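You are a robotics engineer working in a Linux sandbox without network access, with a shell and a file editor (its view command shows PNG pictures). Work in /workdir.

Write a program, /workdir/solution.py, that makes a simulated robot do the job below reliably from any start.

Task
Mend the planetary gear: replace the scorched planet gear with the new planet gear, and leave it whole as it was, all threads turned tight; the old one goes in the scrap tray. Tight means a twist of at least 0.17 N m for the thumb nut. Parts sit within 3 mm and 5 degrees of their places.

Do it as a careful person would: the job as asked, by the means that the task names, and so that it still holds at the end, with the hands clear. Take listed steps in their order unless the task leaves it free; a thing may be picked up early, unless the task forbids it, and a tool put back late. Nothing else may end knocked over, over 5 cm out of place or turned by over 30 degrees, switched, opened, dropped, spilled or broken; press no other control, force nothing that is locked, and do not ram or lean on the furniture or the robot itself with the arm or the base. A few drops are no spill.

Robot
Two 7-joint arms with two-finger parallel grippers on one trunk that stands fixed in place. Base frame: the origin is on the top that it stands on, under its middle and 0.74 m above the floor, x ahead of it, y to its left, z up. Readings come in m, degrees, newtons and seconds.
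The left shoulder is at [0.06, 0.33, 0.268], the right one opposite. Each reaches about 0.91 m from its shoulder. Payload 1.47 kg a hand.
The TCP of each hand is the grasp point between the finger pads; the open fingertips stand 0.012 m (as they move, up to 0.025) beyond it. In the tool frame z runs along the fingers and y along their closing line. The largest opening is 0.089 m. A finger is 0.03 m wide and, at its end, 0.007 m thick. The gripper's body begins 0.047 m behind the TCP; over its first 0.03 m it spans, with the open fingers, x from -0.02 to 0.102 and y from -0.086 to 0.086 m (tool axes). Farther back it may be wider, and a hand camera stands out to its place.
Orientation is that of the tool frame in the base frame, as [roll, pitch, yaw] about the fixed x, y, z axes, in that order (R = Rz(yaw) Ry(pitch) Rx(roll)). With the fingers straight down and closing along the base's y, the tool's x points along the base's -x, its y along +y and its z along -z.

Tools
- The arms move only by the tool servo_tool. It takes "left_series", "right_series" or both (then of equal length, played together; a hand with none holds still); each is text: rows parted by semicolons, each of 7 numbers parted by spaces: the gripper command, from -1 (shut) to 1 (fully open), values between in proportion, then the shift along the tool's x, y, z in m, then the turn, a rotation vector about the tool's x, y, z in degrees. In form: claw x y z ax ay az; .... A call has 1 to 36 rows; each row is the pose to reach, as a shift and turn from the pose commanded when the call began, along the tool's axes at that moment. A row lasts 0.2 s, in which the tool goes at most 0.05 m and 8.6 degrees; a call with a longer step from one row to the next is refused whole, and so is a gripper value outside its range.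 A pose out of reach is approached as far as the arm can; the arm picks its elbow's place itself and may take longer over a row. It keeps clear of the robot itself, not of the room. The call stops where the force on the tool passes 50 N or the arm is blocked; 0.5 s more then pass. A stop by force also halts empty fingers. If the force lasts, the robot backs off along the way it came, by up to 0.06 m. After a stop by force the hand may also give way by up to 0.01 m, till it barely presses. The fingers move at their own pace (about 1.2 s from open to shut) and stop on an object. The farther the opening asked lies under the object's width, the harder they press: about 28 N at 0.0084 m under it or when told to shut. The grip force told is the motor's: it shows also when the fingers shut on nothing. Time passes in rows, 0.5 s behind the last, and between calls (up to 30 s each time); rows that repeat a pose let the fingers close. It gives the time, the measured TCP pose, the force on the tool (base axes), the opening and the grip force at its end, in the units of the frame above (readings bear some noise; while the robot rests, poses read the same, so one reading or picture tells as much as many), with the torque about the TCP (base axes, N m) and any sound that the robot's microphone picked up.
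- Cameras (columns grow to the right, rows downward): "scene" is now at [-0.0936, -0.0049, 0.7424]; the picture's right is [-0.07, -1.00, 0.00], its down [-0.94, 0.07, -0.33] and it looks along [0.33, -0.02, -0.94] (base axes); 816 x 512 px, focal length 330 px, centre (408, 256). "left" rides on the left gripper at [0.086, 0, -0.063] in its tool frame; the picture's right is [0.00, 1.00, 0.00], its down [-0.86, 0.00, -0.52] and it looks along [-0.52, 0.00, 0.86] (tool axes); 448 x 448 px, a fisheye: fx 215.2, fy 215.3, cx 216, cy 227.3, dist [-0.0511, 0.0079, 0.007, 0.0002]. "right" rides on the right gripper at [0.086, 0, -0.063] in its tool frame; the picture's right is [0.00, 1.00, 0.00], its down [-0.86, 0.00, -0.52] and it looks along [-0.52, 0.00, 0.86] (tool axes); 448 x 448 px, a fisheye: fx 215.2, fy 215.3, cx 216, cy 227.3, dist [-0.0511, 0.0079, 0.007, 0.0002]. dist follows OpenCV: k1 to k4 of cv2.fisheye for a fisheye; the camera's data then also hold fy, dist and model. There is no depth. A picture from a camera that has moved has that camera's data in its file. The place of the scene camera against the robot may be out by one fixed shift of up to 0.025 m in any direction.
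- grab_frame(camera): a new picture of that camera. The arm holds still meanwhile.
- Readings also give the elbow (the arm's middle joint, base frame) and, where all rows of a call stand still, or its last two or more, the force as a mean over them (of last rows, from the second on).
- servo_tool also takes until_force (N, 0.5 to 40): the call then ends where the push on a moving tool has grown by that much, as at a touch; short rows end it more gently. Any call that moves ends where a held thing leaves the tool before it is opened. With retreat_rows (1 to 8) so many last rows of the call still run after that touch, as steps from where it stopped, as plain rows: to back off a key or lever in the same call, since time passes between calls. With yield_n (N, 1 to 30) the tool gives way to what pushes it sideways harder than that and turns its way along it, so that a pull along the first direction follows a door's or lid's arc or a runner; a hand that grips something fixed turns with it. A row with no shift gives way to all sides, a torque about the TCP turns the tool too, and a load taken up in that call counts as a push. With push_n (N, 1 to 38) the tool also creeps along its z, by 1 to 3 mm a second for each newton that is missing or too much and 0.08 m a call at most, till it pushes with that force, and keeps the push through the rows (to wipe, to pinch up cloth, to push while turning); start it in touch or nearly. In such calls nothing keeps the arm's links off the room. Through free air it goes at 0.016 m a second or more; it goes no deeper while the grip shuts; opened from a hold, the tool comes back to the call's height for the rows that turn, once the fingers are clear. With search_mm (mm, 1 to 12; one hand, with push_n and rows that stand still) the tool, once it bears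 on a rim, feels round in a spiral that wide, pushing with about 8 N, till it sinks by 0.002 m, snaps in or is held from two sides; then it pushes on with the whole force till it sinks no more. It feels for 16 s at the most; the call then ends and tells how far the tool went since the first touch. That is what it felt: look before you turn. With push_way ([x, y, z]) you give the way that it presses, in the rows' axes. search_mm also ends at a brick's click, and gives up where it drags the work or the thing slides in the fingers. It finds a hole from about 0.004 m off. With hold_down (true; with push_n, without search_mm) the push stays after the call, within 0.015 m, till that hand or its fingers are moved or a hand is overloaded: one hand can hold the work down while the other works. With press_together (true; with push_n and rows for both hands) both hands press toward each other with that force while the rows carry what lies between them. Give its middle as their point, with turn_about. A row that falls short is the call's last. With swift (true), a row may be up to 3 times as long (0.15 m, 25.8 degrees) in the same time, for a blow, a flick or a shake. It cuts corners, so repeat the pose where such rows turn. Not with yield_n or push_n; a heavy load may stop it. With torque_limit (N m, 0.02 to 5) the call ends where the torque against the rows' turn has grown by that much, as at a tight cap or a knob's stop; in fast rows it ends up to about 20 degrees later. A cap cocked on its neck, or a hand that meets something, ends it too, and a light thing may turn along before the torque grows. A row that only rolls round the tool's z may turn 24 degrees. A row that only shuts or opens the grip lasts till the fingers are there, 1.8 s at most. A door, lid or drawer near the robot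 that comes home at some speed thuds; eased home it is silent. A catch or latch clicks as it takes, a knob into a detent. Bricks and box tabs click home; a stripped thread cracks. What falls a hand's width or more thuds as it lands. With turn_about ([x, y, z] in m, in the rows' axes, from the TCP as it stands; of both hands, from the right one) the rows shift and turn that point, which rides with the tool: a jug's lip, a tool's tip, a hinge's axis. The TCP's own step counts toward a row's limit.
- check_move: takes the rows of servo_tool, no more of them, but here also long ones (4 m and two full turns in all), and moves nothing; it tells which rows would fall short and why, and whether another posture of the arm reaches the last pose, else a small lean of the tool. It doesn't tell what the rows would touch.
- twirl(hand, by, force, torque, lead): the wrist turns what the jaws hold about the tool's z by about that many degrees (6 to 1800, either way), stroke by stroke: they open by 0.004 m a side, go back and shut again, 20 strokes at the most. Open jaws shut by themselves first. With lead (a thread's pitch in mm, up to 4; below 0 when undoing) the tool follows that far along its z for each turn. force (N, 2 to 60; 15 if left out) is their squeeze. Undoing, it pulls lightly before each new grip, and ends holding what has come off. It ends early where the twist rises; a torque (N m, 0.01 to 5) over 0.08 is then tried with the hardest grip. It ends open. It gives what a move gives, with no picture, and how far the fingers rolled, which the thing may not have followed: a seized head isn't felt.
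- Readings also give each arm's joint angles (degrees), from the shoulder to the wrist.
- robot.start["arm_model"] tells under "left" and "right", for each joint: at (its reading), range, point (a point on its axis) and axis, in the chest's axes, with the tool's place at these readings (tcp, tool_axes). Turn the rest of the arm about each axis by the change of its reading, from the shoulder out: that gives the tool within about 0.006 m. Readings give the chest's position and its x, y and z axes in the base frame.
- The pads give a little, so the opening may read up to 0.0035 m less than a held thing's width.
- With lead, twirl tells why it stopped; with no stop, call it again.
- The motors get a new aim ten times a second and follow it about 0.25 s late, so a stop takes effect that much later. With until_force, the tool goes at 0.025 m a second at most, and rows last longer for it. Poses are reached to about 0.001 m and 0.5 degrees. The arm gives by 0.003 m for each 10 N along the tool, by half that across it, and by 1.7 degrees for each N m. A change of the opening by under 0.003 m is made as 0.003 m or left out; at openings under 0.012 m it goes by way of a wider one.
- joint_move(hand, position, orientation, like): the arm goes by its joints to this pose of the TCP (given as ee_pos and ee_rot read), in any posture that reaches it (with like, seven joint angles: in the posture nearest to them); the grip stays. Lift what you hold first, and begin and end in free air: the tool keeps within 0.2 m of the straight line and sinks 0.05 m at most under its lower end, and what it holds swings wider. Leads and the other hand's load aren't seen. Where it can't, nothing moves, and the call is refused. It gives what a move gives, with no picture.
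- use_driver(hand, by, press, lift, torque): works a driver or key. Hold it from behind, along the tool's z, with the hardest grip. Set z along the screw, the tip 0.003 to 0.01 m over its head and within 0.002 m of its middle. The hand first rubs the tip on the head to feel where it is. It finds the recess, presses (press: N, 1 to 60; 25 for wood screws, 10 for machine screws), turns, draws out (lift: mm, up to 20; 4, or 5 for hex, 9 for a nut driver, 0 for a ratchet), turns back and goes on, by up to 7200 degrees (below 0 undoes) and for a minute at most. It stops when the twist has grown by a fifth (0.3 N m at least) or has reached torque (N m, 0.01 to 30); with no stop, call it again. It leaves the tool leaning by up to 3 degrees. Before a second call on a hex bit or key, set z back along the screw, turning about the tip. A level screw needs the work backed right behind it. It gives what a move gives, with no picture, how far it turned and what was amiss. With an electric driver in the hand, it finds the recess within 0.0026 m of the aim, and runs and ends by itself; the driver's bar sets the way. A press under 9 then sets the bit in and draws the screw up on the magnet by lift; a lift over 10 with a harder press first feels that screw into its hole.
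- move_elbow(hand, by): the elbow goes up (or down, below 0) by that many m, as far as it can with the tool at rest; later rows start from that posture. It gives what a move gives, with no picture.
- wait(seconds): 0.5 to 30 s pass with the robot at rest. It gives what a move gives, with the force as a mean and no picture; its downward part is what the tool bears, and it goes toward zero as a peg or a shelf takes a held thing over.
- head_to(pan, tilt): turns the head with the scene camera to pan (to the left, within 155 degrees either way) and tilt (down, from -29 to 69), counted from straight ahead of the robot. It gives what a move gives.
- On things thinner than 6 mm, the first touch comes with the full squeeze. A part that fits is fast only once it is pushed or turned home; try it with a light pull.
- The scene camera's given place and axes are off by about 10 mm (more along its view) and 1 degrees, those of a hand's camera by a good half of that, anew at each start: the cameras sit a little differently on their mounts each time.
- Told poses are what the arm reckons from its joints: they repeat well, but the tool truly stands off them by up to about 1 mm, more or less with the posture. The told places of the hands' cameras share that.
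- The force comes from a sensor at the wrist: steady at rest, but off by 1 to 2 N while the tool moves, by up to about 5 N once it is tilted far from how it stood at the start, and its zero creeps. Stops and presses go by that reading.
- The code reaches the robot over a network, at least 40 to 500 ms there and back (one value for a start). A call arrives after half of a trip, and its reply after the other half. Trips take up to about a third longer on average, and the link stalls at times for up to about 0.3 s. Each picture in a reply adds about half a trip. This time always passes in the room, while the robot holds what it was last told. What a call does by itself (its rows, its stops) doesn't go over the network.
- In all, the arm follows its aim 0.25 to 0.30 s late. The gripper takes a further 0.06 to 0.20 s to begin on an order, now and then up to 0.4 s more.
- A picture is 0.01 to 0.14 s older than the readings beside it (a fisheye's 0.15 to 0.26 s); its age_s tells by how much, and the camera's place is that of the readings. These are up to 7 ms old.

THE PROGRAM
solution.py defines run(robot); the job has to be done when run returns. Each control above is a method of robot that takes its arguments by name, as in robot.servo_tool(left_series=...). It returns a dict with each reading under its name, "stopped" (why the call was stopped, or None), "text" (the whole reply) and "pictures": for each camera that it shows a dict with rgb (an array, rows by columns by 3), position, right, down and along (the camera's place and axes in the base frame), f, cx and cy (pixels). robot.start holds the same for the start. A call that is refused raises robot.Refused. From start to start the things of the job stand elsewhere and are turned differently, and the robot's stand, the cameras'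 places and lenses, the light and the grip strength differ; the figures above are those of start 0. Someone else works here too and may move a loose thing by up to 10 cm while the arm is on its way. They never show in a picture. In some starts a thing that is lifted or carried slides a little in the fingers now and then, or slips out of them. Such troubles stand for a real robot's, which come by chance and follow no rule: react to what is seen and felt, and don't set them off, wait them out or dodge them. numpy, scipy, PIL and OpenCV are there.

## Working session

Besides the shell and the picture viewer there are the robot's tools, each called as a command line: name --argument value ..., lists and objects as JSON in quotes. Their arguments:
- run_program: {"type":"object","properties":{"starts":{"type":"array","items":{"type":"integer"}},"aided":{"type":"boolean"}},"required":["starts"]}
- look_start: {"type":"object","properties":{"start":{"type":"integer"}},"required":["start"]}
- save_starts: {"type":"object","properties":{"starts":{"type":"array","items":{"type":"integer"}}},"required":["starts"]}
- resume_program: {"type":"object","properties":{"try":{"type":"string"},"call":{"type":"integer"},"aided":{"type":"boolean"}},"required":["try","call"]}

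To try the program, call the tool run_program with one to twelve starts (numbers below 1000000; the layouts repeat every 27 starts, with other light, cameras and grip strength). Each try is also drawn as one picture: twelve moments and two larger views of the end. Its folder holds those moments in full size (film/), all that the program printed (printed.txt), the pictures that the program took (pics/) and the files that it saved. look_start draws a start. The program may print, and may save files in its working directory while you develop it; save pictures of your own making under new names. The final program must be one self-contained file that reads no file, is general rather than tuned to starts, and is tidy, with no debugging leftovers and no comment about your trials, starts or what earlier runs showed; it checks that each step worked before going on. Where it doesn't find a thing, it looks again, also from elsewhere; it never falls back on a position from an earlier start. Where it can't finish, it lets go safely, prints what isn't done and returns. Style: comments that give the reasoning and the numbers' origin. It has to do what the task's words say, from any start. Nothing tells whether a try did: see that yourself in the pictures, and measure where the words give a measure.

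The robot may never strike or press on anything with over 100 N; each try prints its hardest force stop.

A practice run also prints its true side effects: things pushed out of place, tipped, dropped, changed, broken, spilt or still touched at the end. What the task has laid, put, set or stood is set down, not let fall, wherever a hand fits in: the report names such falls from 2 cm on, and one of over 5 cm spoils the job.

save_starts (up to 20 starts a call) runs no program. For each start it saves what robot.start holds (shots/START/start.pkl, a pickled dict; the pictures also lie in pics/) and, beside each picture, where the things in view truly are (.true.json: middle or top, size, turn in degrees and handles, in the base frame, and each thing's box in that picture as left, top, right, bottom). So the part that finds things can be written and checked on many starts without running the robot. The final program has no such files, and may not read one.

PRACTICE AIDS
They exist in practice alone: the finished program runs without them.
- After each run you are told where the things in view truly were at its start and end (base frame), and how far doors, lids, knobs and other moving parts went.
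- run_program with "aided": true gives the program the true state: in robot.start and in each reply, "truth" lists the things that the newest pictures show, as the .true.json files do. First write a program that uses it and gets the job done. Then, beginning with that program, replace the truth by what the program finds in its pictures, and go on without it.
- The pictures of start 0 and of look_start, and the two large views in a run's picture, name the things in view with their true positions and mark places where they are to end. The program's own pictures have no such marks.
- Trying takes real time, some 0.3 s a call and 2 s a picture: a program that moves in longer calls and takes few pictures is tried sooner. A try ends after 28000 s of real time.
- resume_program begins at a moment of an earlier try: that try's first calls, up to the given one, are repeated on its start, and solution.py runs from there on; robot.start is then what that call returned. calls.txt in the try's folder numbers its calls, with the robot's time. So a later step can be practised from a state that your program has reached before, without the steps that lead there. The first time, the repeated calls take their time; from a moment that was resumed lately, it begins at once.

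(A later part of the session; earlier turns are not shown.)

```bash
cd /workdir && cat src/a_head.py src/b_vision.py
```

```text
"""Replace the scorched planet of a planetary gear.

The hand wheel, the three thumb nuts and the carrier come off and are stood on the mat, the
scorched planet goes into the scrap tray, and the new planet and the rest go on in reverse order.
The fits leave about 0.5 mm of play while the hand camera sits up to 10 mm off its told place, so
the camera is first calibrated on the ring gear. Every loose part is looked for afresh before it
is gripped, and every fit is checked by the height at which the part comes to rest.

Lengths are in m and angles in degrees, in the base frame. The top of the bench is z = 0.
"""
import contextlib
import functools
import itertools
import math
from dataclasses import dataclass, field, replace

import cv2
import numpy as np
from scipy import ndimage
from scipy.optimize import least_squares
from scipy.spatial.transform import Rotation


@dataclass(frozen=True, eq=False)
class Kind:
    """The measures of one kind of part, as calibrated pictures and the fingers give them.

    Heights count from its foot.
    """
    name: str
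    colour: str     # the mask of View.masks that shows it
    height: float   # of its top face
    waist: float    # height of its widest outline
    radius: float   # of that outline
    bore: float     # radius of the hole in its top face, 0 where there is none
    width: float    # across the place where the fingers take it
    hang: float     # TCP height for the grip: the fingertips end 0.025 below, clear of what is wider
    opening: float  # of the fingers on their way down round it
    seat: float     # height of its foot in the assembled gear
    stack: tuple    # its round pieces: radius, bottom and top of each


WHEEL = Kind('hand wheel', 'red', 0.027, 0.022, 0.0195, 0, 0.039, 0.035, 0.055, 0.064,
             ((0.010, 0, 0.015), (0.0195, 0.015, 0.027)))
NUT = Kind('thumb nut', 'black', 0.022, 0.016, 0.0115, 0.0029, 0.0227, 0.0325, 0.032, 0.045,
           ((0.0063, 0, 0.010), (0.0114, 0.010, 0.022)))
CARRIER = Kind('carrier', 'steel', 0.020, 0.005, 0.055, 0.0062, 0.030, 0.033, 0.040, 0.039,
               ((0.015, 0.005, 0.020),))
NEW = Kind('new planet', 'white', 0.024, 0.011, 0.023, 0.0069, 0.0238, 0.0422, 0.034, 0.014,
           ((0.0235, 0, 0.012), (0.012, 0.012, 0.024)))
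OLD = replace(NEW, name='scorched planet', colour='brown')

# The gear has module 2.5 mm, with 18 teeth on sun and planets and so 54 on the ring.
# Its other measures, and the tray's, are read off calibrated pictures too.
TEETH, RING_TEETH = 18, 54
STUD_RADIUS = 0.045        # the pitch radii of sun and planet together
RING_PITCH_RADIUS = 0.0675
RING_RADIUS = 0.0792       # the outer edge of its blue top face, as pictures show it
RING_TOP = 0.030
TOOTH_TOP = 0.012          # above a planet's foot
ARM_HALF = 0.010           # half the width of a carrier's arm
PLATE_HALF, PLATE_TOP = 0.09, 0.013
STUD_TOP = 0.0535
SHAFT_TOP = 0.076
LEAD = 0.001               # M6, right-handed
TRAY_HALF = np.array([0.060, 0.0475])
TRAY_RIM, TRAY_FLOOR = 0.024, 0.004

TRAVEL = 0.125             # TCP height at which the fingertips clear the whole gear by 9 mm
FINGERTIP = 0.025          # beyond the TCP, with the fingers half shut
GIVE = 0.0003              # of the arm along the tool for each newton, by the robot's data
SHUT, WIDE = 0.0, 0.089    # the fingers' range
# Steps for a pose, which is x, y, z, yaw, pitch and lean.
UP = np.array([0, 0, 1., 0, 0, 0])
TURN = np.array([0, 0, 0, 1., 0, 0])


class Trouble(Exception):
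    """A step did not work out."""


class OutOfReach(Trouble):
    """The arm at work can't get there; the other one may."""


class Astray(Trouble):
    """The part is not where it should be: it has left the fingers, or fallen over."""


class Lost(Exception):
    """The part is not to be found; trying again is of no use."""


def wrap(angle, period=360):
    return (angle + period / 2) % period - period / 2


def unit(angle):
    angle = np.radians(angle)
    return np.stack([np.cos(angle), np.sin(angle)], -1)


def azimuth(vector):
    return math.degrees(math.atan2(vector[1], vector[0]))


def turned(xy, angle):
    c, s = unit(angle)
    return xy @ np.array([[c, s], [-s, c]])


def length(vector):
    return np.linalg.norm(vector, axis=-1)


def grid(centre, half, step):
    """The points of a square patch, as an array of rows by columns by 2."""
    ticks = np.arange(-round(half / step), round(half / step) + 1) * step
    return np.stack(np.meshgrid(centre[0] + ticks, centre[1] + ticks, indexing='ij'), -1)


def pose(xy, z, yaw, pitch=0, lean=0):
    """A tool pose. With no pitch and lean the fingers point down; yaw is the camera's side."""
    return np.array([xy[0], xy[1], z, yaw, pitch, lean], float)


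FINGERS_DOWN = np.diag([1., -1, -1])


def tool_axes(at):
    return FINGERS_DOWN @ Rotation.from_euler('ZYX', at[3:] * [-1, 1, 1], degrees=True).as_matrix()


# ---------------------------------------------------------------------------------- seeing

class View:
    """A picture that can be sampled at points of the room.

    mount corrects the told camera: a shift and a rotation vector, both in its own axes.
    mat is the mat's hue in this camera. Colours count from it, which cancels the colour cast.
    """

    def __init__(self, picture, mount=np.zeros(6), mat=None):
        self.picture, self.mat = picture, mat
        self.rgb = picture['rgb'].astype(np.float32)
        self.told_place = np.array(picture['position'], float)
        self.told_axes = np.array([picture[k] for k in ('right', 'down', 'along')], float).T
        self.place, self.axes = self.mounted(mount)
        # A fisheye's corners are black.
        self.clear = ndimage.minimum_filter(cv2.blur(self.rgb.max(-1), (5, 5)), 5) > 7

    def mounted(self, mount):
        return (self.told_place + self.told_axes @ mount[:3],
                self.told_axes @ Rotation.from_rotvec(mount[3:6]).as_matrix())

    def rays(self, xy, z):
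        """Directions to the points, in the camera's axes."""
        z = np.broadcast_to(z, xy.shape[:-1])[..., None]
        return (np.concatenate([xy, z], -1) - self.place) @ self.axes

    def pixels(self, xy, z):
        ray, picture = self.rays(xy, z), self.picture
        if picture.get('model') == 'fisheye':
            off = length(ray[..., :2]) + 1e-12
            angle = np.arctan2(off, ray[..., 2])
            scale = angle * np.polyval([*picture['dist'][::-1], 1], angle ** 2) / off
        else:
            scale = 1 / np.maximum(ray[..., 2], 1e-3)
        focal = [picture['f'], picture.get('fy', picture['f'])]
        return (ray[..., :2] * scale[..., None] * focal + [picture['cx'], picture['cy']]).astype(np.float32)

    def cast(self, points, z):
        """Where the camera's rays through these points meet the level z."""
        rays = points - self.place
        return self.place[:2] + rays[..., :2] * (z - self.place[2]) / rays[..., 2:]

    def hide(self, points):
        """Count what lies behind the hull of these points as unseen."""
        hull = cv2.convexHull(self.pixels(points[:, :2], points[:, 2])).round().astype(np.int32)
        self.clear &= cv2.fillConvexPoly(np.ones(self.clear.shape, np.uint8), hull, 0) > 0

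    def sample(self, xy, z):
        return cv2.remap(self.rgb, self.pixels(xy, z), None, cv2.INTER_CUBIC).clip(0)

    def sees(self, xy, z):
        return cv2.remap(self.clear.astype(np.uint8), self.pixels(xy, z), None, cv2.INTER_NEAREST) > 0

    def learn_mat(self, centre):
        """Take the commonest hue round the gear's base plate (0.09 to its sides) for the mat's."""
        xy = grid(centre, 0.19, 0.003)
        hues = hue(self.sample(xy, 0))[self.sees(xy, 0) & (length(xy - centre) > 0.12)]
        guesses = hues[::len(hues) // 200 + 1]
        near = length(guesses[:, None] - hues) < 0.05
        self.mat = hues[near[near.sum(1).argmax()]].mean(0)

    def mat_level(self):
        """How bright the mat is over the whole picture."""
        rgb = cv2.resize(self.rgb, None, fx=0.25, fy=0.25, interpolation=cv2.INTER_AREA)
        mat = length(hue(rgb) - self.mat) < 0.12
        return np.median(rgb[..., 1][mat]) if mat.any() else rgb.mean()

    def masks(self, xy, z):
        """What the points of a patch look like.

        Counted from the green mat, whose own hue scatters by 0.04, anything grey lies at about
        (0.24, 0.15), the brown planet at (0.7, -0.25), and red at 0.7 or more with blue above 0.
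        """
        rgb, seen = cv2.GaussianBlur(self.sample(xy, z), (0, 0), 0.7), self.sees(xy, z)
        tint = hue(rgb) - self.mat
        red, blue = tint[..., 0], tint[..., 1]
        mat = seen & (length(tint) < 0.12)
        light = rgb[..., 1] / (np.median(rgb[..., 1][mat]) if mat.mean() > 0.1 else self.mat_level())
        grey = ~mat & (length(tint - [0.24, 0.15]) < 0.22)
        return {'seen': seen, 'mat': mat, 'steel': grey & (light > 0.7), 'white': grey & (light > 0.95),
                'black': grey & (light < 1.05), 'shade': light < 0.6,
                'red': (red > 0.55) & (blue > 0),
                'brown': (red > 0.45) & (red < 1.1) & (blue < 0) & (blue > -0.7)}


def hue(rgb):
    """Red and blue against green, as logarithms; the 8 grey levels tame the grain of dark places."""
    level = np.log(rgb + 8)
    return level[..., [0, 2]] - level[..., [1]]


def blueness(rgb):
    return rgb[..., 2] - rgb[..., 0]


def redness(rgb):
    return rgb[..., 0] - rgb[..., 1]


def darkness(rgb):
    return -rgb.mean(-1)


def stencil(outline, band):
    """A kernel that gives the mean inside an outline less the mean in a band round it.

    outline holds each point's distance from it, below 0 inside.
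    """
    inside, round_it = outline < 0, (outline > band[0]) & (outline < band[1])
    return (inside / inside.sum() - round_it / round_it.sum()).astype(np.float32)


def correlate(image, kernel):
    return cv2.filter2D(image.astype(np.float32), -1, kernel, borderType=cv2.BORDER_CONSTANT)


def edge_points(view, centre, z, radius, slack, signal, angles):
    """Where signal falls most steeply outward, along spokes; and how steeply."""
    step, margin = 0.0002, 10
    reach = round(slack / step) + margin
    radii = radius + np.arange(-reach, reach + 1) * step
    spokes = unit(angles)
    profile = signal(view.sample(centre + spokes[:, None] * radii[:, None], z))
    fall = -ndimage.gaussian_filter1d(profile, 2.5, axis=1, order=1)
    rows, peak = np.arange(len(spokes)), fall[:, margin:-margin].argmax(1) + margin
    before, top, after = (fall[rows, peak + k] for k in (-1, 0, 1))
    between = np.clip(0.5 * (after - before) / (2 * top - before - after + 1e-9), -1, 1)
    return centre + spokes * (radii[peak] + step * between)[:, None], top


def fit_circle(view, centre, z, radius, signal, angles=np.arange(0, 360, 6)):
    """Centre, radius and scatter of a round edge that lies within 2 mm of the guess."""
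    design = np.c_[unit(angles), np.ones(len(angles))]
    for slack in (0.002, 0.0014, 0.001):
        points, steep = edge_points(view, centre, z, radius, slack, signal, angles)
        radii, miss = length(points - centre), np.zeros(len(angles))
        for _ in range(5):
            weight = np.clip(steep / (np.median(steep) + 1e-9), 0.01, 1) / np.hypot(1, miss / 0.0003)
            fit = np.linalg.lstsq(design * weight[:, None], radii * weight, rcond=None)[0]
            miss = radii - design @ fit
        centre, radius = centre + fit[:2], max(fit[2], 0.002)
    return centre, radius, np.median(abs(miss))


def phase(values, angles, order):
    """Azimuth of one of `order` evenly spaced peaks, and their strength against the values' spread."""
    wave = np.mean((values - values.mean()) * np.exp(1j * order * np.radians(angles)))
    return np.degrees(np.angle(wave)) / order, abs(wave) / (values.std() + 1e-9)


def round_trip(view, centre, z, radii):
    """The azimuths at which a ring is in sight, and its colour there."""
    angles = np.arange(0, 360, 0.5)
    xy = centre + unit(angles)[:, None] * np.linspace(*radii, 6)[:, None]
    seen = view.sees(xy, z).all(1)
    return angles[seen], view.sample(xy, z).mean(1)[seen]


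def find_ring(view, near, within):
    """Centre and apparent radius of the blue ring gear, or None."""
    step = 0.001 if within < 0.1 else 0.002
    xy = grid(near, within + 0.1, step)
    rgb = view.sample(xy, RING_TOP)
    blue = blueness(rgb) / (rgb.mean(-1) + 20)
    # The ring is bluer than the band round it by about half its brightness; half of that will do.
    radii, best = length(grid((0, 0), 0.095, step)), (0.25, None)
    # An uncalibrated camera's height is out by up to 7 %, and the ring's size with it.
    for radius in RING_RADIUS + np.arange(-0.006, 0.007, 0.003):
        score = correlate(blue, stencil(np.where(radii < radius - 0.007, 1, radii - radius), (0.002, 0.008)))
        score[length(xy - near) > within] = 0
        if score.max() > best[0]:
            best = score.max(), (xy.reshape(-1, 2)[score.argmax()], radius)
    return best[1]


def fit_mount(pictures, near):
    """The hand camera's mount and the ring's centre, from pictures of the ring at varied poses."""
    fit = np.array([0, 0, 0, 0, 0, 0, *near, RING_RADIUS])
    angles = np.arange(0, 360, 2)
    for first in (True, False, False):
        sightings = []
        for picture in pictures:
            view = View(picture, fit[:6])
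            ring = find_ring(view, near, 0.03) if first else (fit[6:8], fit[8])
            if ring is None:
                continue
            points, steep = edge_points(view, ring[0], RING_TOP, ring[1], 0.003 if first else 0.0015,
                                        blueness, angles)
            # Where the ring's outer wall faces the camera, it would be taken for the top's edge.
            sheer = ((view.place[:2] - points) * unit(angles)).sum(1) < 0
            sightings.append((view, view.rays(points[sheer & (steep > 0.5 * np.percentile(steep, 70))], RING_TOP)))
        if len(sightings) < 5:
            raise Trouble('the hand camera does not see the ring gear')

        def misses(guess):
            parts = []
            for view, rays in sightings:
                place, axes = view.mounted(guess)
                rays = rays @ axes.T
                points = place[:2] + rays[:, :2] * (RING_TOP - place[2]) / rays[:, 2:]
                parts.append((length(points - guess[6:8]) - guess[8]) / 0.0003)
            # The told spread of the mount keeps the fit from wandering where pictures say little.
            return np.concatenate(parts + [guess[:3] / 0.003, guess[3:6] / 0.005,
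                                           (guess[8:] - RING_RADIUS) / 0.00005])

        fit = least_squares(misses, fit, loss='soft_l1', x_scale='jac').x
    if np.median(abs(misses(fit))) > 1.5:
        raise Trouble('the pictures of the ring gear do not agree')
    return fit[:6], fit[6:8]


def find_top(view, kind, near, foot, within=0.004):
    """The middle of a part's top face, to about 0.2 mm, or None if no such face is there."""
    z = foot + kind.height
    if kind.bore:
        step = 0.0004
        xy = grid(near, within + kind.bore + 0.004, step)
        kernel = stencil(length(grid((0, 0), kind.bore + 0.003, step)) - kind.bore, (0.0005, 0.003))
        score = correlate(-np.log(view.sample(xy, z).mean(-1) + 8), kernel)
        score[length(xy - near) > within] = 0
        if score.max() < 0.12:  # even a nut's bore is darker than its face by more than that share
            return None
        centre, radius, scatter = fit_circle(view, xy.reshape(-1, 2)[score.argmax()], z, kind.bore, darkness)
        fits = abs(radius - kind.bore) < 0.0007 and scatter < 0.0003
    else:
        # Only the rim's far half stands against the background; the near half borders its wall.
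        angles = azimuth(near - view.place[:2]) + np.arange(-100, 101, 4)
        spokes, top = unit(angles), kind.radius - 0.001
        guesses = grid(near, within, 0.001).reshape(-1, 1, 2)
        inner, outer = (redness(view.sample(guesses + spokes * (top + k), z)).mean(1) for k in (-0.001, 0.001))
        if (inner - outer).max() < 20:
            return None
        centre, radius, scatter = fit_circle(view, guesses[(inner - outer).argmax(), 0], z, top, redness, angles)
        fits = abs(radius - top) < 0.0015 and scatter < 0.0004
    return centre if fits else None


def find_turn(view, kind, centre, foot):
    """Azimuth of a planet's tooth or of a carrier's arm; 0 for a round part; None if they lack."""
    if kind in (NEW, OLD):
        angles, rgb = round_trip(view, centre, foot + TOOTH_TOP, (0.0215, 0.024))
        # Three teeth must be in sight, and a pure wave would have a strength of 0.71.
        turn, strength = phase(rgb[:, 0], angles, TEETH) if len(angles) > 120 else (0, 0)
        return turn if strength > 0.25 else None
    if kind is not CARRIER:
        return 0.0
    # The carrier mirrors its surroundings, so its colour says little. But the colour jumps
    # across an arm's edge and not just inside it: three lines are traced, 2.4 mm apart.
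    turns, z, lines = np.arange(0, 360, 0.5), foot + kind.waist, []
    for half in ARM_HALF + np.array([-0.0036, -0.0012, 0.0012]):
        side = np.c_[np.linspace(0.02, 0.044, 9), np.full(9, half)]
        line = np.r_[side, side * [1, -1], [STUD_RADIUS, 0] + half * unit(np.arange(-80, 81, 20))]
        lines.append(centre + np.array([turned(line, turn) for turn in turns]))
    inside, across = length(np.diff([np.log(view.sample(xy, z) + 8) for xy in lines], axis=0)).clip(0, 0.3) / 0.3
    seen = view.sees(lines[2], z).reshape(3, len(turns) // 3, -1)
    score = ((across - inside).reshape(seen.shape) * seen).sum((0, 2)) / (seen.sum((0, 2)) + 3)
    score = ndimage.gaussian_filter1d(score, 2, mode='wrap')
    return turns[score.argmax()] if score.max() > 0.22 else None


def outline(kind, xy, turn):
    """Distance from a part's widest outline, below 0 inside."""
    if kind is not CARRIER:
        return length(xy) - kind.radius
    arms = [turned(xy, -turn - 120 * k) for k in range(3)]
    return np.min([np.hypot(a[..., 0] - a[..., 0].clip(0, STUD_RADIUS), a[..., 1]) for a in arms], 0) - ARM_HALF


def find_shapes(view, kind, near, within, foot=0.0):
    """Places that show a part's colour in its outline, the likeliest first."""
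    step = 0.002
    xy = grid(near, within + kind.radius + 0.03, step)
    masks = view.masks(xy, foot + kind.waist)
    patch = grid((0, 0), kind.radius + 0.02, step)
    # The band begins 5 mm out, as the part's wall and hub reach beyond the outline when seen aslant.
    score = np.max([correlate(masks[kind.colour] & masks['seen'], stencil(outline(kind, patch, turn), (0.005, 0.016)))
                    for turn in (range(0, 120, 8) if kind is CARRIER else [0])], 0)
    score = cv2.GaussianBlur(score, (0, 0), 1)
    # Mat all round tells a part from a picture of one in the leaflet.
    band = (length(patch) > kind.radius + 0.005) & (length(patch) < kind.radius + 0.02)
    on_mat = correlate(masks['mat'], (band / band.sum()).astype(np.float32))
    peaks = ((score == ndimage.maximum_filter(score, 11)) & (score > 0.45) & (on_mat > 0.3)
             & (length(xy - near) < within))
    return list(xy[peaks][np.argsort(-(score + on_mat)[peaks])])


def find_loose(view, kind, near, within, foot=0.0):
    """Middle and turn of each part of a kind that stands upright in view, the nearest first."""
    found = []
    for place in find_shapes(view, kind, near, within, foot):
        centre = find_top(view, kind, place, foot, 0.006)
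        if centre is None:
            continue
        # A nut on its head shows a bore as well, but no wide face round it.
        face = centre + unit(np.arange(0, 360, 10))[:, None] * np.linspace(0.007, 0.01, 4)[:, None]
        if kind is NUT and view.masks(face, foot + kind.height)['black'].mean() < 0.8:
            continue
        if (turn := find_turn(view, kind, centre, foot)) is not None:
            found.append((centre, turn))
    return sorted(found, key=lambda part: length(part[0] - near))


def drum(centres, radius, *levels):
    """Corners of the prism round the circles about these centres."""
    rim = radius * unit(np.arange(0, 360, 20 * len(centres)))
    return np.array([(*xy, z) for z in levels for centre in centres for xy in centre + rim])


@functools.lru_cache
def solid(kind):
    """The corners of a part's convex pieces, counted from its middle."""
    pieces = [drum([0], *piece) for piece in kind.stack]
    if kind is CARRIER:
        pieces += [drum([0, STUD_RADIUS * unit(angle)], ARM_HALF, 0, kind.waist) for angle in (0, 120, 240)]
    return np.array(pieces) - [0, 0, kind.height / 2]


def attitudes(kind, step):
    """The ways a part may lie. On the mat a nut rests on its foot, foot and head, side or head."""
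    tilts = (0, 64, 90, 180) if kind is NUT else range(0, 91 if kind is CARRIER else 181, step)
    return [Rotation.from_euler('ZYZ', [way, tilt, spin - way], degrees=True).as_matrix() for tilt in tilts
            for way in np.linspace(0, 360, 1 + int(360 / step * math.sin(math.radians(tilt))), endpoint=False)
            for spin in (range(0, 120, 15) if kind is CARRIER else [0])]


def match_solid(views, kind, near, reach, guesses, barred):
    """Score, middle and attitude of the best match of a part's outlines to its colour, and the share filled.

    A wide search wants other colours round the outline, or a big patch of the colour would win.
    A narrow one wants the bore's dark mouth as well, as outlines say little about the tilt.
    """
    spacing, step = max(reach / 20, min(reach / 4, 0.002)), max(reach / 25, kind.radius / 20)
    rise = 0 if kind is NUT else min(reach, 0.038)
    spots = grid(near, reach, spacing)
    places = np.concatenate([np.dstack([spots, np.full(spots.shape[:2], z)])
                             for z in near[2] + np.arange(-rise, rise + spacing / 2, spacing)])
    xy, half = grid(near, kind.radius + 0.015 + 1.5 * reach, step), round((kind.radius + 0.016) / step)

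    def shadow(view, pieces):
        image = np.zeros((2 * half + 1,) * 2, np.uint8)
        for piece in (view.cast(near + pieces, near[2]) - near[:2]) / step + half:
            cv2.fillConvexPoly(image, cv2.convexHull((8 * piece[:, ::-1]).astype(np.int32)), 1, shift=3)
        return image

    sights = []
    for view in views:
        masks = view.masks(xy, near[2])
        # Low down, a nut's wall mirrors the mat and looks like any shadow, so shade counts neither way;
        # nor does grey for the white planet, whose bore and walls may be dark.
        against = ~masks[kind.colour] & ~(masks['shade'] & (kind is NUT) | masks['black'] & (kind is NEW))
        colour = (1. * masks[kind.colour] - against) * masks['seen']
        cells = ((view.cast(places, near[2]) - xy[0, 0]) / step)[..., ::-1].astype(np.float32)
        sights.append((view, colour, np.log(view.sample(xy, near[2]).mean(-1) + 8), cells))
    pieces, off_limits, best = solid(kind), barred(places), (-np.inf, near, guesses[0], -1)
    # Things come to rest as low as they can, so in a narrow search each mm of height costs 0.8 % of the outline.
    height = 8 * (reach < 0.02) * places[..., 2] * len(views) * math.pi * (max(kind.stack)[0] / step) ** 2
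    for axes in guesses:
        points, fill, bore, area = pieces @ axes.T, 0, 0, 0
        for view, colour, brightness, cells in sights:
            shape = shadow(view, points)
            kernel, area = shape.astype(np.float32), area + shape.sum()
            if reach > 0.02:
                band = ndimage.binary_dilation(shape, iterations=round(0.009 / step)) & ~ndimage.binary_dilation(shape)
                kernel -= band * (shape.sum() / band.sum())
            elif kind.bore:
                level = np.sign(axes[:, 2] @ (view.place - near)) * kind.height / 2
                mouth, face = (shadow(view, [drum([0], radius, level) @ axes.T])
                               for radius in (kind.bore, kind.bore + 0.0035))
                contrast = correlate(brightness, (face - mouth) / max((face - mouth).sum(), 1) - mouth / mouth.sum())
                bore += 6 * mouth.sum() * cv2.remap(contrast.clip(max=0.7), cells, None, cv2.INTER_LINEAR)
            fill += cv2.remap(correlate(colour, kernel), cells, None, cv2.INTER_LINEAR)
        score = np.where(off_limits | (places[..., 2] + points[..., 2].min() < -0.001), -np.inf, fill + bore - height)
        if score.max() > best[0]:
            best = score.max(), places.reshape(-1, 3)[score.argmax()], axes, fill.flat[score.argmax()] / area
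    return best


def find_lying(views, kind, near, barred):
    """Middle and axes of a part that lies anyhow within 0.08 m, to 3 mm and 10 degrees, or None."""
    middle = np.r_[near, kind.height / 2 if kind is NUT else 0.048]
    _, rough, _, contrast = match_solid(views, kind, middle, 0.08, attitudes(kind, 30), barred)

    def refined(guesses):
        match = match_solid(views, kind, rough, 0.012, guesses, barred)
        for step in (10, 5):
            tips = (0,) if kind is NUT else (-step, 0, step)
            guesses = [Rotation.from_rotvec(by, degrees=True).as_matrix() @ match[2]
                       for by in itertools.product(tips, tips, (-step, 0, step))]
            match = match_solid(views, kind, match[1], 0.004, guesses, barred)
        return match

    # From above, a part on its head is much like one on its foot, so both are worked out in full.
    halves = [[axes for axes in attitudes(kind, 20) if (axes[2, 2] > -0.1) == up] for up in (True, False)]
    _, middle, axes, fill = max((refined(half) for half in halves if half), key=lambda match: match[0])
    note('lying', kind.name, middle, axes[:, 2], contrast, fill)
    # Much on the bench is grey enough to pass for a nut's black, so a nut must stand out better.
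    return (middle, axes) if contrast > (0.85 if kind is NUT else 0.7) and fill > 0.3 else None


def find_tray(view, near, within):
    """Middle and turn of the red tray, or None. What the hand hides counts neither way."""
    step = 0.003
    xy = grid(near, within + 0.1, step)
    # Seen aslant, only the tray's own outline is red both at the rim's height and at the foot's.
    rim, foot = view.masks(xy, TRAY_RIM), view.masks(xy, 0.002)
    seen = rim['seen'] & foot['seen']
    red = seen & rim['red'] & foot['red']
    patch, best = grid((0, 0), 0.095, step), (0.65, None)
    for turn in range(0, 180, 4):
        kernel = stencil((abs(turned(patch, -turn)) - TRAY_HALF).max(-1), (0.001, 0.014))
        inside, round_it = (correlate(red, part) / (correlate(seen, part) + 0.02)
                            for part in (kernel.clip(0), -kernel.clip(max=0)))
        score = (inside - round_it) * (correlate(seen, kernel.clip(0)) > 0.3) * (length(xy - near) < within)
        if score.max() > best[0]:
            best = score.max(), (xy.reshape(-1, 2)[score.argmax()], turn)
    return best[1]


def find_studs(views, centre):
    """Azimuths of the three studs, from the nuts on them; that of the scorched planet comes first."""
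    angles = np.arange(0, 360, 1.0)
    # A nut's bore is a dark spot that stays on the studs' circle, at the nut's height, in every view.
    spot = 0
    for view in views:
        for radius, sign in ((0.0015, -1), (0.0055, 1)):
            points = centre + STUD_RADIUS * unit(angles)[:, None] + radius * unit(np.arange(0, 360, 30))
            spot = spot + sign * np.log(view.sample(points, NUT.seat + NUT.height).mean(-1) + 8).mean(1)
    studs = spot.reshape(3, -1).sum(0).argmax() + np.array([0., 120, 240])
    offsets = [wrap(azimuth(top - centre) - stud) for view in views for stud in studs
               if (top := find_top(view, NUT, centre + STUD_RADIUS * unit(stud), NUT.seat, 0.002)) is not None]
    if len(offsets) < len(views):
        raise Trouble('the thumb nuts are not to be seen')
    studs += np.median(offsets)
    brown = []
    for stud in studs:
        xy = grid(centre + STUD_RADIUS * unit(stud), 0.02, 0.001)
        brown.append(np.mean([view.masks(xy, OLD.seat + TOOTH_TOP)['brown'].mean() for view in views]))
    # Carrier and nut hide most of a planet, so a small share of brown has to do.
    if max(brown) < 0.08 or max(brown) < 2 * np.median(brown):
        raise Trouble('no planet looks scorched')
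    return wrap(np.roll(studs, -np.argmax(brown)))


def meshing_turn(view, centre, stud):
    """Azimuth that a tooth of the planet on this stud must have to stand in a gap of the ring."""
    angles, rgb = round_trip(view, centre, RING_TOP, (RING_PITCH_RADIUS - 0.0015, RING_PITCH_RADIUS + 0.0015))
    gap = phase(-blueness(rgb), angles, RING_TEETH)[0]
    return stud + (gap - stud) * RING_TEETH / TEETH
```

```bash
cd /workdir && cat src/c_arm.py
```

```text
# ---------------------------------------------------------------------------------- moving

def line(start, goal, step=0.04, turn=8.0):
    """Poses from start to goal, within the servo's 0.05 m and 8.6 degrees a row."""
    way = goal - start
    count = max(1, math.ceil(length(way[:3]) / step), math.ceil(length(way[3:]) / turn))
    return [start + way * k / count for k in range(1, count + 1)]


def apart(a, b):
    """Whether two poses differ by far more than the servo's own 1 mm and 0.5 degrees."""
    return length(a[:3] - b[:3]) > 0.005 or length(a[3:] - b[3:]) > 3


def through(stops, step=0.04):
    return [at for a, b in zip(stops, stops[1:]) if not np.allclose(a, b) for at in line(a, b, step)]


def roll(start, by):
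    """Poses of a pure roll, which may go 24 degrees a row."""
    return line(start, start + TURN * by, turn=23.9)


class Arm:
    """One arm. Rows count from the pose last commanded, so that pose is kept in `aim`."""

    def __init__(self, robot, hand):
        self.robot, self.hand = robot, hand
        self.side = 1 if hand == 'left' else -1
        self.base = np.array([0.06, 0.33 * self.side])
        self.reply = robot.start
        self.opening = WIDE
        self.mount, self.mat, self.centre = np.zeros(6), None, None
        self.aim, self.samples = self.pose(), 1
        self.lens = (robot.start['pictures'][hand]['position'] - self.aim[:3]) @ tool_axes(self.aim)

    def read(self, name):
        return np.array(self.reply[f'{self.hand}_{name}'], float)

    def pose(self):
        place = self.read('ee_pos')
        axes = Rotation.from_euler('xyz', self.read('ee_rot'), degrees=True).as_matrix()
        yaw, pitch, lean = Rotation.from_matrix(FINGERS_DOWN @ axes).as_euler('ZYX', degrees=True) * [-1, 1, 1]
        # The wrist joint tells in which full turn the yaw lies.
        about = azimuth(place[:2] - self.base) + self.side * self.read('joint angles')[6]
        return np.array([*place, about + wrap(yaw - about), pitch, lean])

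    def series(self, rows):
        axes, texts, turn = tool_axes(self.aim), [], np.zeros(3)
        for opening, at in rows:
            short = Rotation.from_matrix(axes.T @ tool_axes(at)).as_rotvec(degrees=True)
            # Past half a turn the shortest rotation flips over, which would read as a swing right round.
            turn = short * (1 - 360 / length(short)) if length(short - turn) > 180 else short
            numbers = (2 * opening / WIDE - 1, *((at[:3] - self.aim[:3]) @ axes), *turn)
            texts.append(' '.join(f'{n:.5f}' for n in numbers))
        return {f'{self.hand}_series': '; '.join(texts)}

    def play(self, rows, **options):
        """Run (opening, pose) rows; returns why they were stopped, if they were."""
        self.reply = self.robot.servo_tool(**self.series(rows), **options)
        self.opening, goal = rows[-1]
        stopped, at, force = self.reply['stopped'], self.pose(), self.read('ft_force')
        if 'push_n' in options:
            # A push leaves the aim below the tool by the arm's give.
            self.aim = goal + UP * (at[2] - GIVE * force[2] - goal[2])
        elif stopped and options:
            # A touch leaves the aim on the rows' line, as far along as the tool got.
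            self.aim = np.where(abs(goal - self.aim) > 1e-5, at, goal)
        elif stopped or apart(at, goal):
            self.aim, self.samples = at, 1
        else:
            self.aim = goal.copy()
            # Friction leaves each pose up to 0.6 mm off its aim, to either side, so the
            # unloaded poses' running mean is the best guess of what the servo is aiming at.
            if length(force) < 1.5:
                self.samples = min(self.samples + 1, 8)
                self.aim += (at - goal) / self.samples
        self.check_grip()
        return stopped

    def check_grip(self):
        """Fingers are only ever shut on a part, and the narrowest is 0.0227 wide."""
        if self.opening == SHUT and (self.read('finger_gap') < 0.016 or 'left the tool' in str(self.reply['stopped'])):
            raise Astray('the fingers are empty')

    def follow(self, path, opening=None):
        """Go through free air; a move may fall short without a word, so its end is checked."""
        opening = self.opening if opening is None else opening
        for first in range(0, len(path), 20):
            rows = [(opening, at) for at in path[first:first + 20]]
            if stopped := self.play(rows):
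                raise Trouble(stopped)
            if apart(self.pose(), rows[-1][1]):
                raise OutOfReach('the arm fell short of its aim')

    def go(self, goal, step=0.04, opening=None):
        self.follow(line(self.aim, goal, step), opening)

    def rise(self, z, step=0.04):
        self.go(self.aim + UP * (z - self.aim[2]), step)

    def fingers(self, opening):
        self.play([(opening, self.aim)])
        return float(self.read('finger_gap'))

    def touch(self, z, force, step=0.003):
        """Go straight down or up until `force` is against it, to z at most; returns the height reached."""
        path = line(self.aim, self.aim + UP * (z - self.aim[2]), step)
        if not self.play([(self.opening, at) for at in path], until_force=force) and apart(self.pose(), path[-1]):
            raise OutOfReach('the arm fell short of its aim')
        return self.pose()[2]

    def lower(self, z):
        """Go straight down through what should be free air, ready to stop at a touch."""
        if self.aim[2] > z and self.touch(z, 5, 0.005) > z + 0.002:
            raise Trouble('the hand met something on its way down')

    def holds_fast(self):
        """Try what is in the fingers with a light pull. The pads take up some 3 mm before it is felt."""
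        aim = self.aim.copy()
        for lift in (0.002, 0.0035, 0.005, 0.0065, 0.008):
            self.play([(SHUT, aim + UP * lift)] * 3)
            if self.read('ft_force')[2] < -4.5:
                note('fast at', lift, self.read('ft_force')[2])
                self.play([(SHUT, aim)])
                return True
        return False

    def settle(self, goal):
        """Come down onto goal to 0.25 mm. Friction swallows small moves, but its error repeats."""
        aim = goal.copy()
        for _ in range(4):
            self.follow(line(self.aim, aim + UP * 0.008, 0.02) + line(aim + UP * 0.008, aim, 0.004) + [aim])
            miss = goal[:2] - self.pose()[:2]
            if length(miss) < 0.00025:
                break
            aim = self.aim.copy()
            aim[:2] += 0.8 * miss

    def verdict(self, path, opening):
        rows = [(opening, at) for at in path[::-(len(path) // 36 + 1)][::-1]]
        return self.robot.check_move(**self.series(rows))['text']

    def can(self, path):
        return 'every row is in reach' in self.verdict(path, self.opening)

    def route(self, goal, opening, floor, step):
        """A way that keeps above floor(poses) and ends over goal, from where goal can be reached.

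        Near the robot's own body the tool may have to turn last, first, or up over the gear.
        """
        start, hub = self.aim, [*self.centre, TRAVEL]
        for via in ([], [np.r_[goal[:3], start[3:]]], [np.r_[start[:3], goal[3:]]],
                    [np.r_[hub, start[3:]], np.r_[hub, goal[3:]]]):
            across = np.array([start, *through([start, *via, goal], step)])
            across[:, 2] = np.maximum(across[:, 2], ndimage.maximum_filter1d(floor(across), 3))
            path = through([start, *across])
            verdict = self.verdict(path + line(across[-1], goal), opening)
            if 'every row is in reach' in verdict:
                return path
            if 'no clear posture' in verdict:
                break
        return None

    def yaws(self, xy, step=22.5):
        """The yaws that the wrist allows there: 165 degrees to either side of the arm's heading."""
        heading = azimuth(xy[:2] - self.base)
        return [yaw for yaw in np.arange(-270, 271, step) if abs(yaw - heading) < 161]

    def swing(self, goal):
        """Go by the joints, high above the bench, into the plain elbow-up posture."""
        heading = azimuth(goal[:2] - self.base)
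        # The robot's search for a way is a matter of chance, so a refusal is not final.
        for _ in range(4):
            with contextlib.suppress(self.robot.Refused):
                self.reply = self.robot.joint_move(
                    hand=self.hand, position=goal[:3].tolist(), orientation=[180, 0, float(wrap(goal[3]))],
                    like=[-self.side * heading, -25, 0, 115, 0, 80, self.side * (goal[3] - heading)])
                if length(self.pose()[:3] - goal[:3]) < 0.01:
                    self.aim, self.samples = goal.copy(), 4
                    return
        self.aim = self.pose()
        raise Trouble(f'the {self.hand} arm did not swing round')

    def tangled(self):
        """An awkward reach lets the elbow sink from its usual 0.5, or flips the wrist; joints then meet their ends."""
        twist, bend = self.read('joint angles')[4:6]
        return self.read('elbow')[2] < 0.4 or abs(twist) > 90 or bend < 0

    def lift_clear(self):
        """Joint moves may sink by 0.05 m, and the leaflet's stand is 0.265 m high."""
        if self.aim[2] < 0.35:
            self.play([(self.opening, at) for at in line(self.aim, pose(self.aim, 0.37, self.aim[3]))])

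    def stand_by(self):
        """Out to the arm's own side, clear of the bench and of the scene camera's view."""
        self.lift_clear()
        self.swing(pose(self.base + 0.58 * unit(75 * self.side), 0.38, -75 * self.side))

    def look(self):
        """A picture at rest: it is up to 0.26 s old, and the arm creeps for 0.5 s after a move."""
        self.reply = self.robot.wait(seconds=0.6)
        self.check_grip()
        at, half = self.pose(), self.read('finger_gap') / 2
        picture = self.robot.grab_frame(camera=self.hand)['pictures'][self.hand]
        # The told camera place and the told tool pose disagree by 1 mm; it is the tool that is moved.
        view = View(dict(picture, position=at[:3] + tool_axes(at) @ self.lens), self.mount, self.mat)
        for side in (-1, 1):
            finger = [(x, side * y, z) for x in (-0.02, 0.02) for z, spread in ((0.027, 0.012), (-0.04, 0.05))
                      for y in (half - 0.002, half + spread)]
            view.hide(at[:3] + np.array(finger) @ tool_axes(at).T)
        view.clear[310:] = False  # rows that the gripper's knuckles and body fill
        return view


class Bench:
    """Where the mat is free, on a grid of 4 mm."""
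    STEP = 0.004

    def __init__(self, centre, views):
        self.centre = centre
        self.xy = grid(centre, 0.48, self.STEP)
        self.free = np.zeros(self.xy.shape[:2], bool)
        self.tray = np.zeros_like(self.free)
        for view in views:
            self.add(view)
        # The gear's square plate is turned so that the least mat shows where it would be.
        squares = [abs(turned(self.xy - centre, -turn)).max(-1) - PLATE_HALF for turn in range(90)]
        turn = np.argmin([(0.008 - square[self.free]).clip(0).sum() for square in squares])
        self.corners = centre + math.sqrt(2) * PLATE_HALF * unit(turn + np.arange(45, 360, 90))
        self.off_plate = squares[turn]

    def add(self, view, shift=0.0):
        """Things can hide mat from a camera but never feign it, so mat seen once is free."""
        masks = view.masks(self.xy + shift, 0)
        self.free |= ndimage.binary_opening(masks['mat'])
        self.tray |= masks['red']

    def renew(self, view, near):
        """Take over what a fresh picture shows near the hand."""
        masks = view.masks(self.xy, 0)
        fresh = masks['seen'] & (length(self.xy - near) < 0.11)
        self.free[fresh] = ~ndimage.binary_opening(~masks['mat'])[fresh]
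        self.tray[fresh] = masks['red'][fresh]

    def mark(self, xy, radius, free):
        self.free[(length(self.xy - xy) < radius) & (self.off_plate > 0)] = free

    def lookup(self, values, xy):
        cells = np.round((xy[..., :2] - self.xy[0, 0]) / self.STEP).astype(int).clip(0, len(values) - 1)
        return values[cells[..., 0], cells[..., 1]]

    def heights(self, posts=()):
        """How high things may stand, given (place, radius, top) posts for those that are known.

        What is wide and unknown may be the leaflet's stand, which rises by 1.4 for each 1 of depth.
        """
        unknown = ~(self.free | self.tray | (self.off_plate < 0.015))
        height = np.where(self.free, 0, (1.4 * self.STEP * ndimage.distance_transform_edt(unknown)).clip(PLATE_TOP))
        height[self.tray & ~self.free] = TRAY_RIM
        for place, radius, top in [(self.centre, RING_RADIUS, RING_TOP), *posts]:
            height[(length(self.xy - place) < radius) & (height < top)] = top
        return height

    def clashes(self, poses, points, heights):
        """For each pose, how deep the tool's points would lie in things at the most."""
        points = np.array([at[:3] + points @ tool_axes(at).T for at in poses])
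        there = self.lookup(heights, points)
        return np.where(there > 0, there - points[..., 2], -1).max(1)


def hand_points(opening):
    """The outside of the fingers and of the gripper's body, in the tool's frame."""
    fingers = [(x, side * (opening / 2 + out), z) for x in (-0.015, 0, 0.015) for side in (-1, 1)
               for out, z in ((0.001, FINGERTIP), (0.008, FINGERTIP), (0.022, 0.01), (0.035, -0.005))]
    # The body's profile, from the wrist over its back and face to the camera's housing.
    profile = np.array([(-0.06, -0.25), (-0.055, -0.125), (-0.025, -0.065), (-0.025, -0.047), (0.11, -0.047),
                        (0.125, -0.095)])
    body = [(x, y, z) for a, b in zip(profile, profile[1:]) for y in np.linspace(-0.09, 0.09, 13)
            for x, z in np.linspace(a, b, 1 + math.ceil(length(b - a) / 0.015))]
    return np.array(fingers + body)
```

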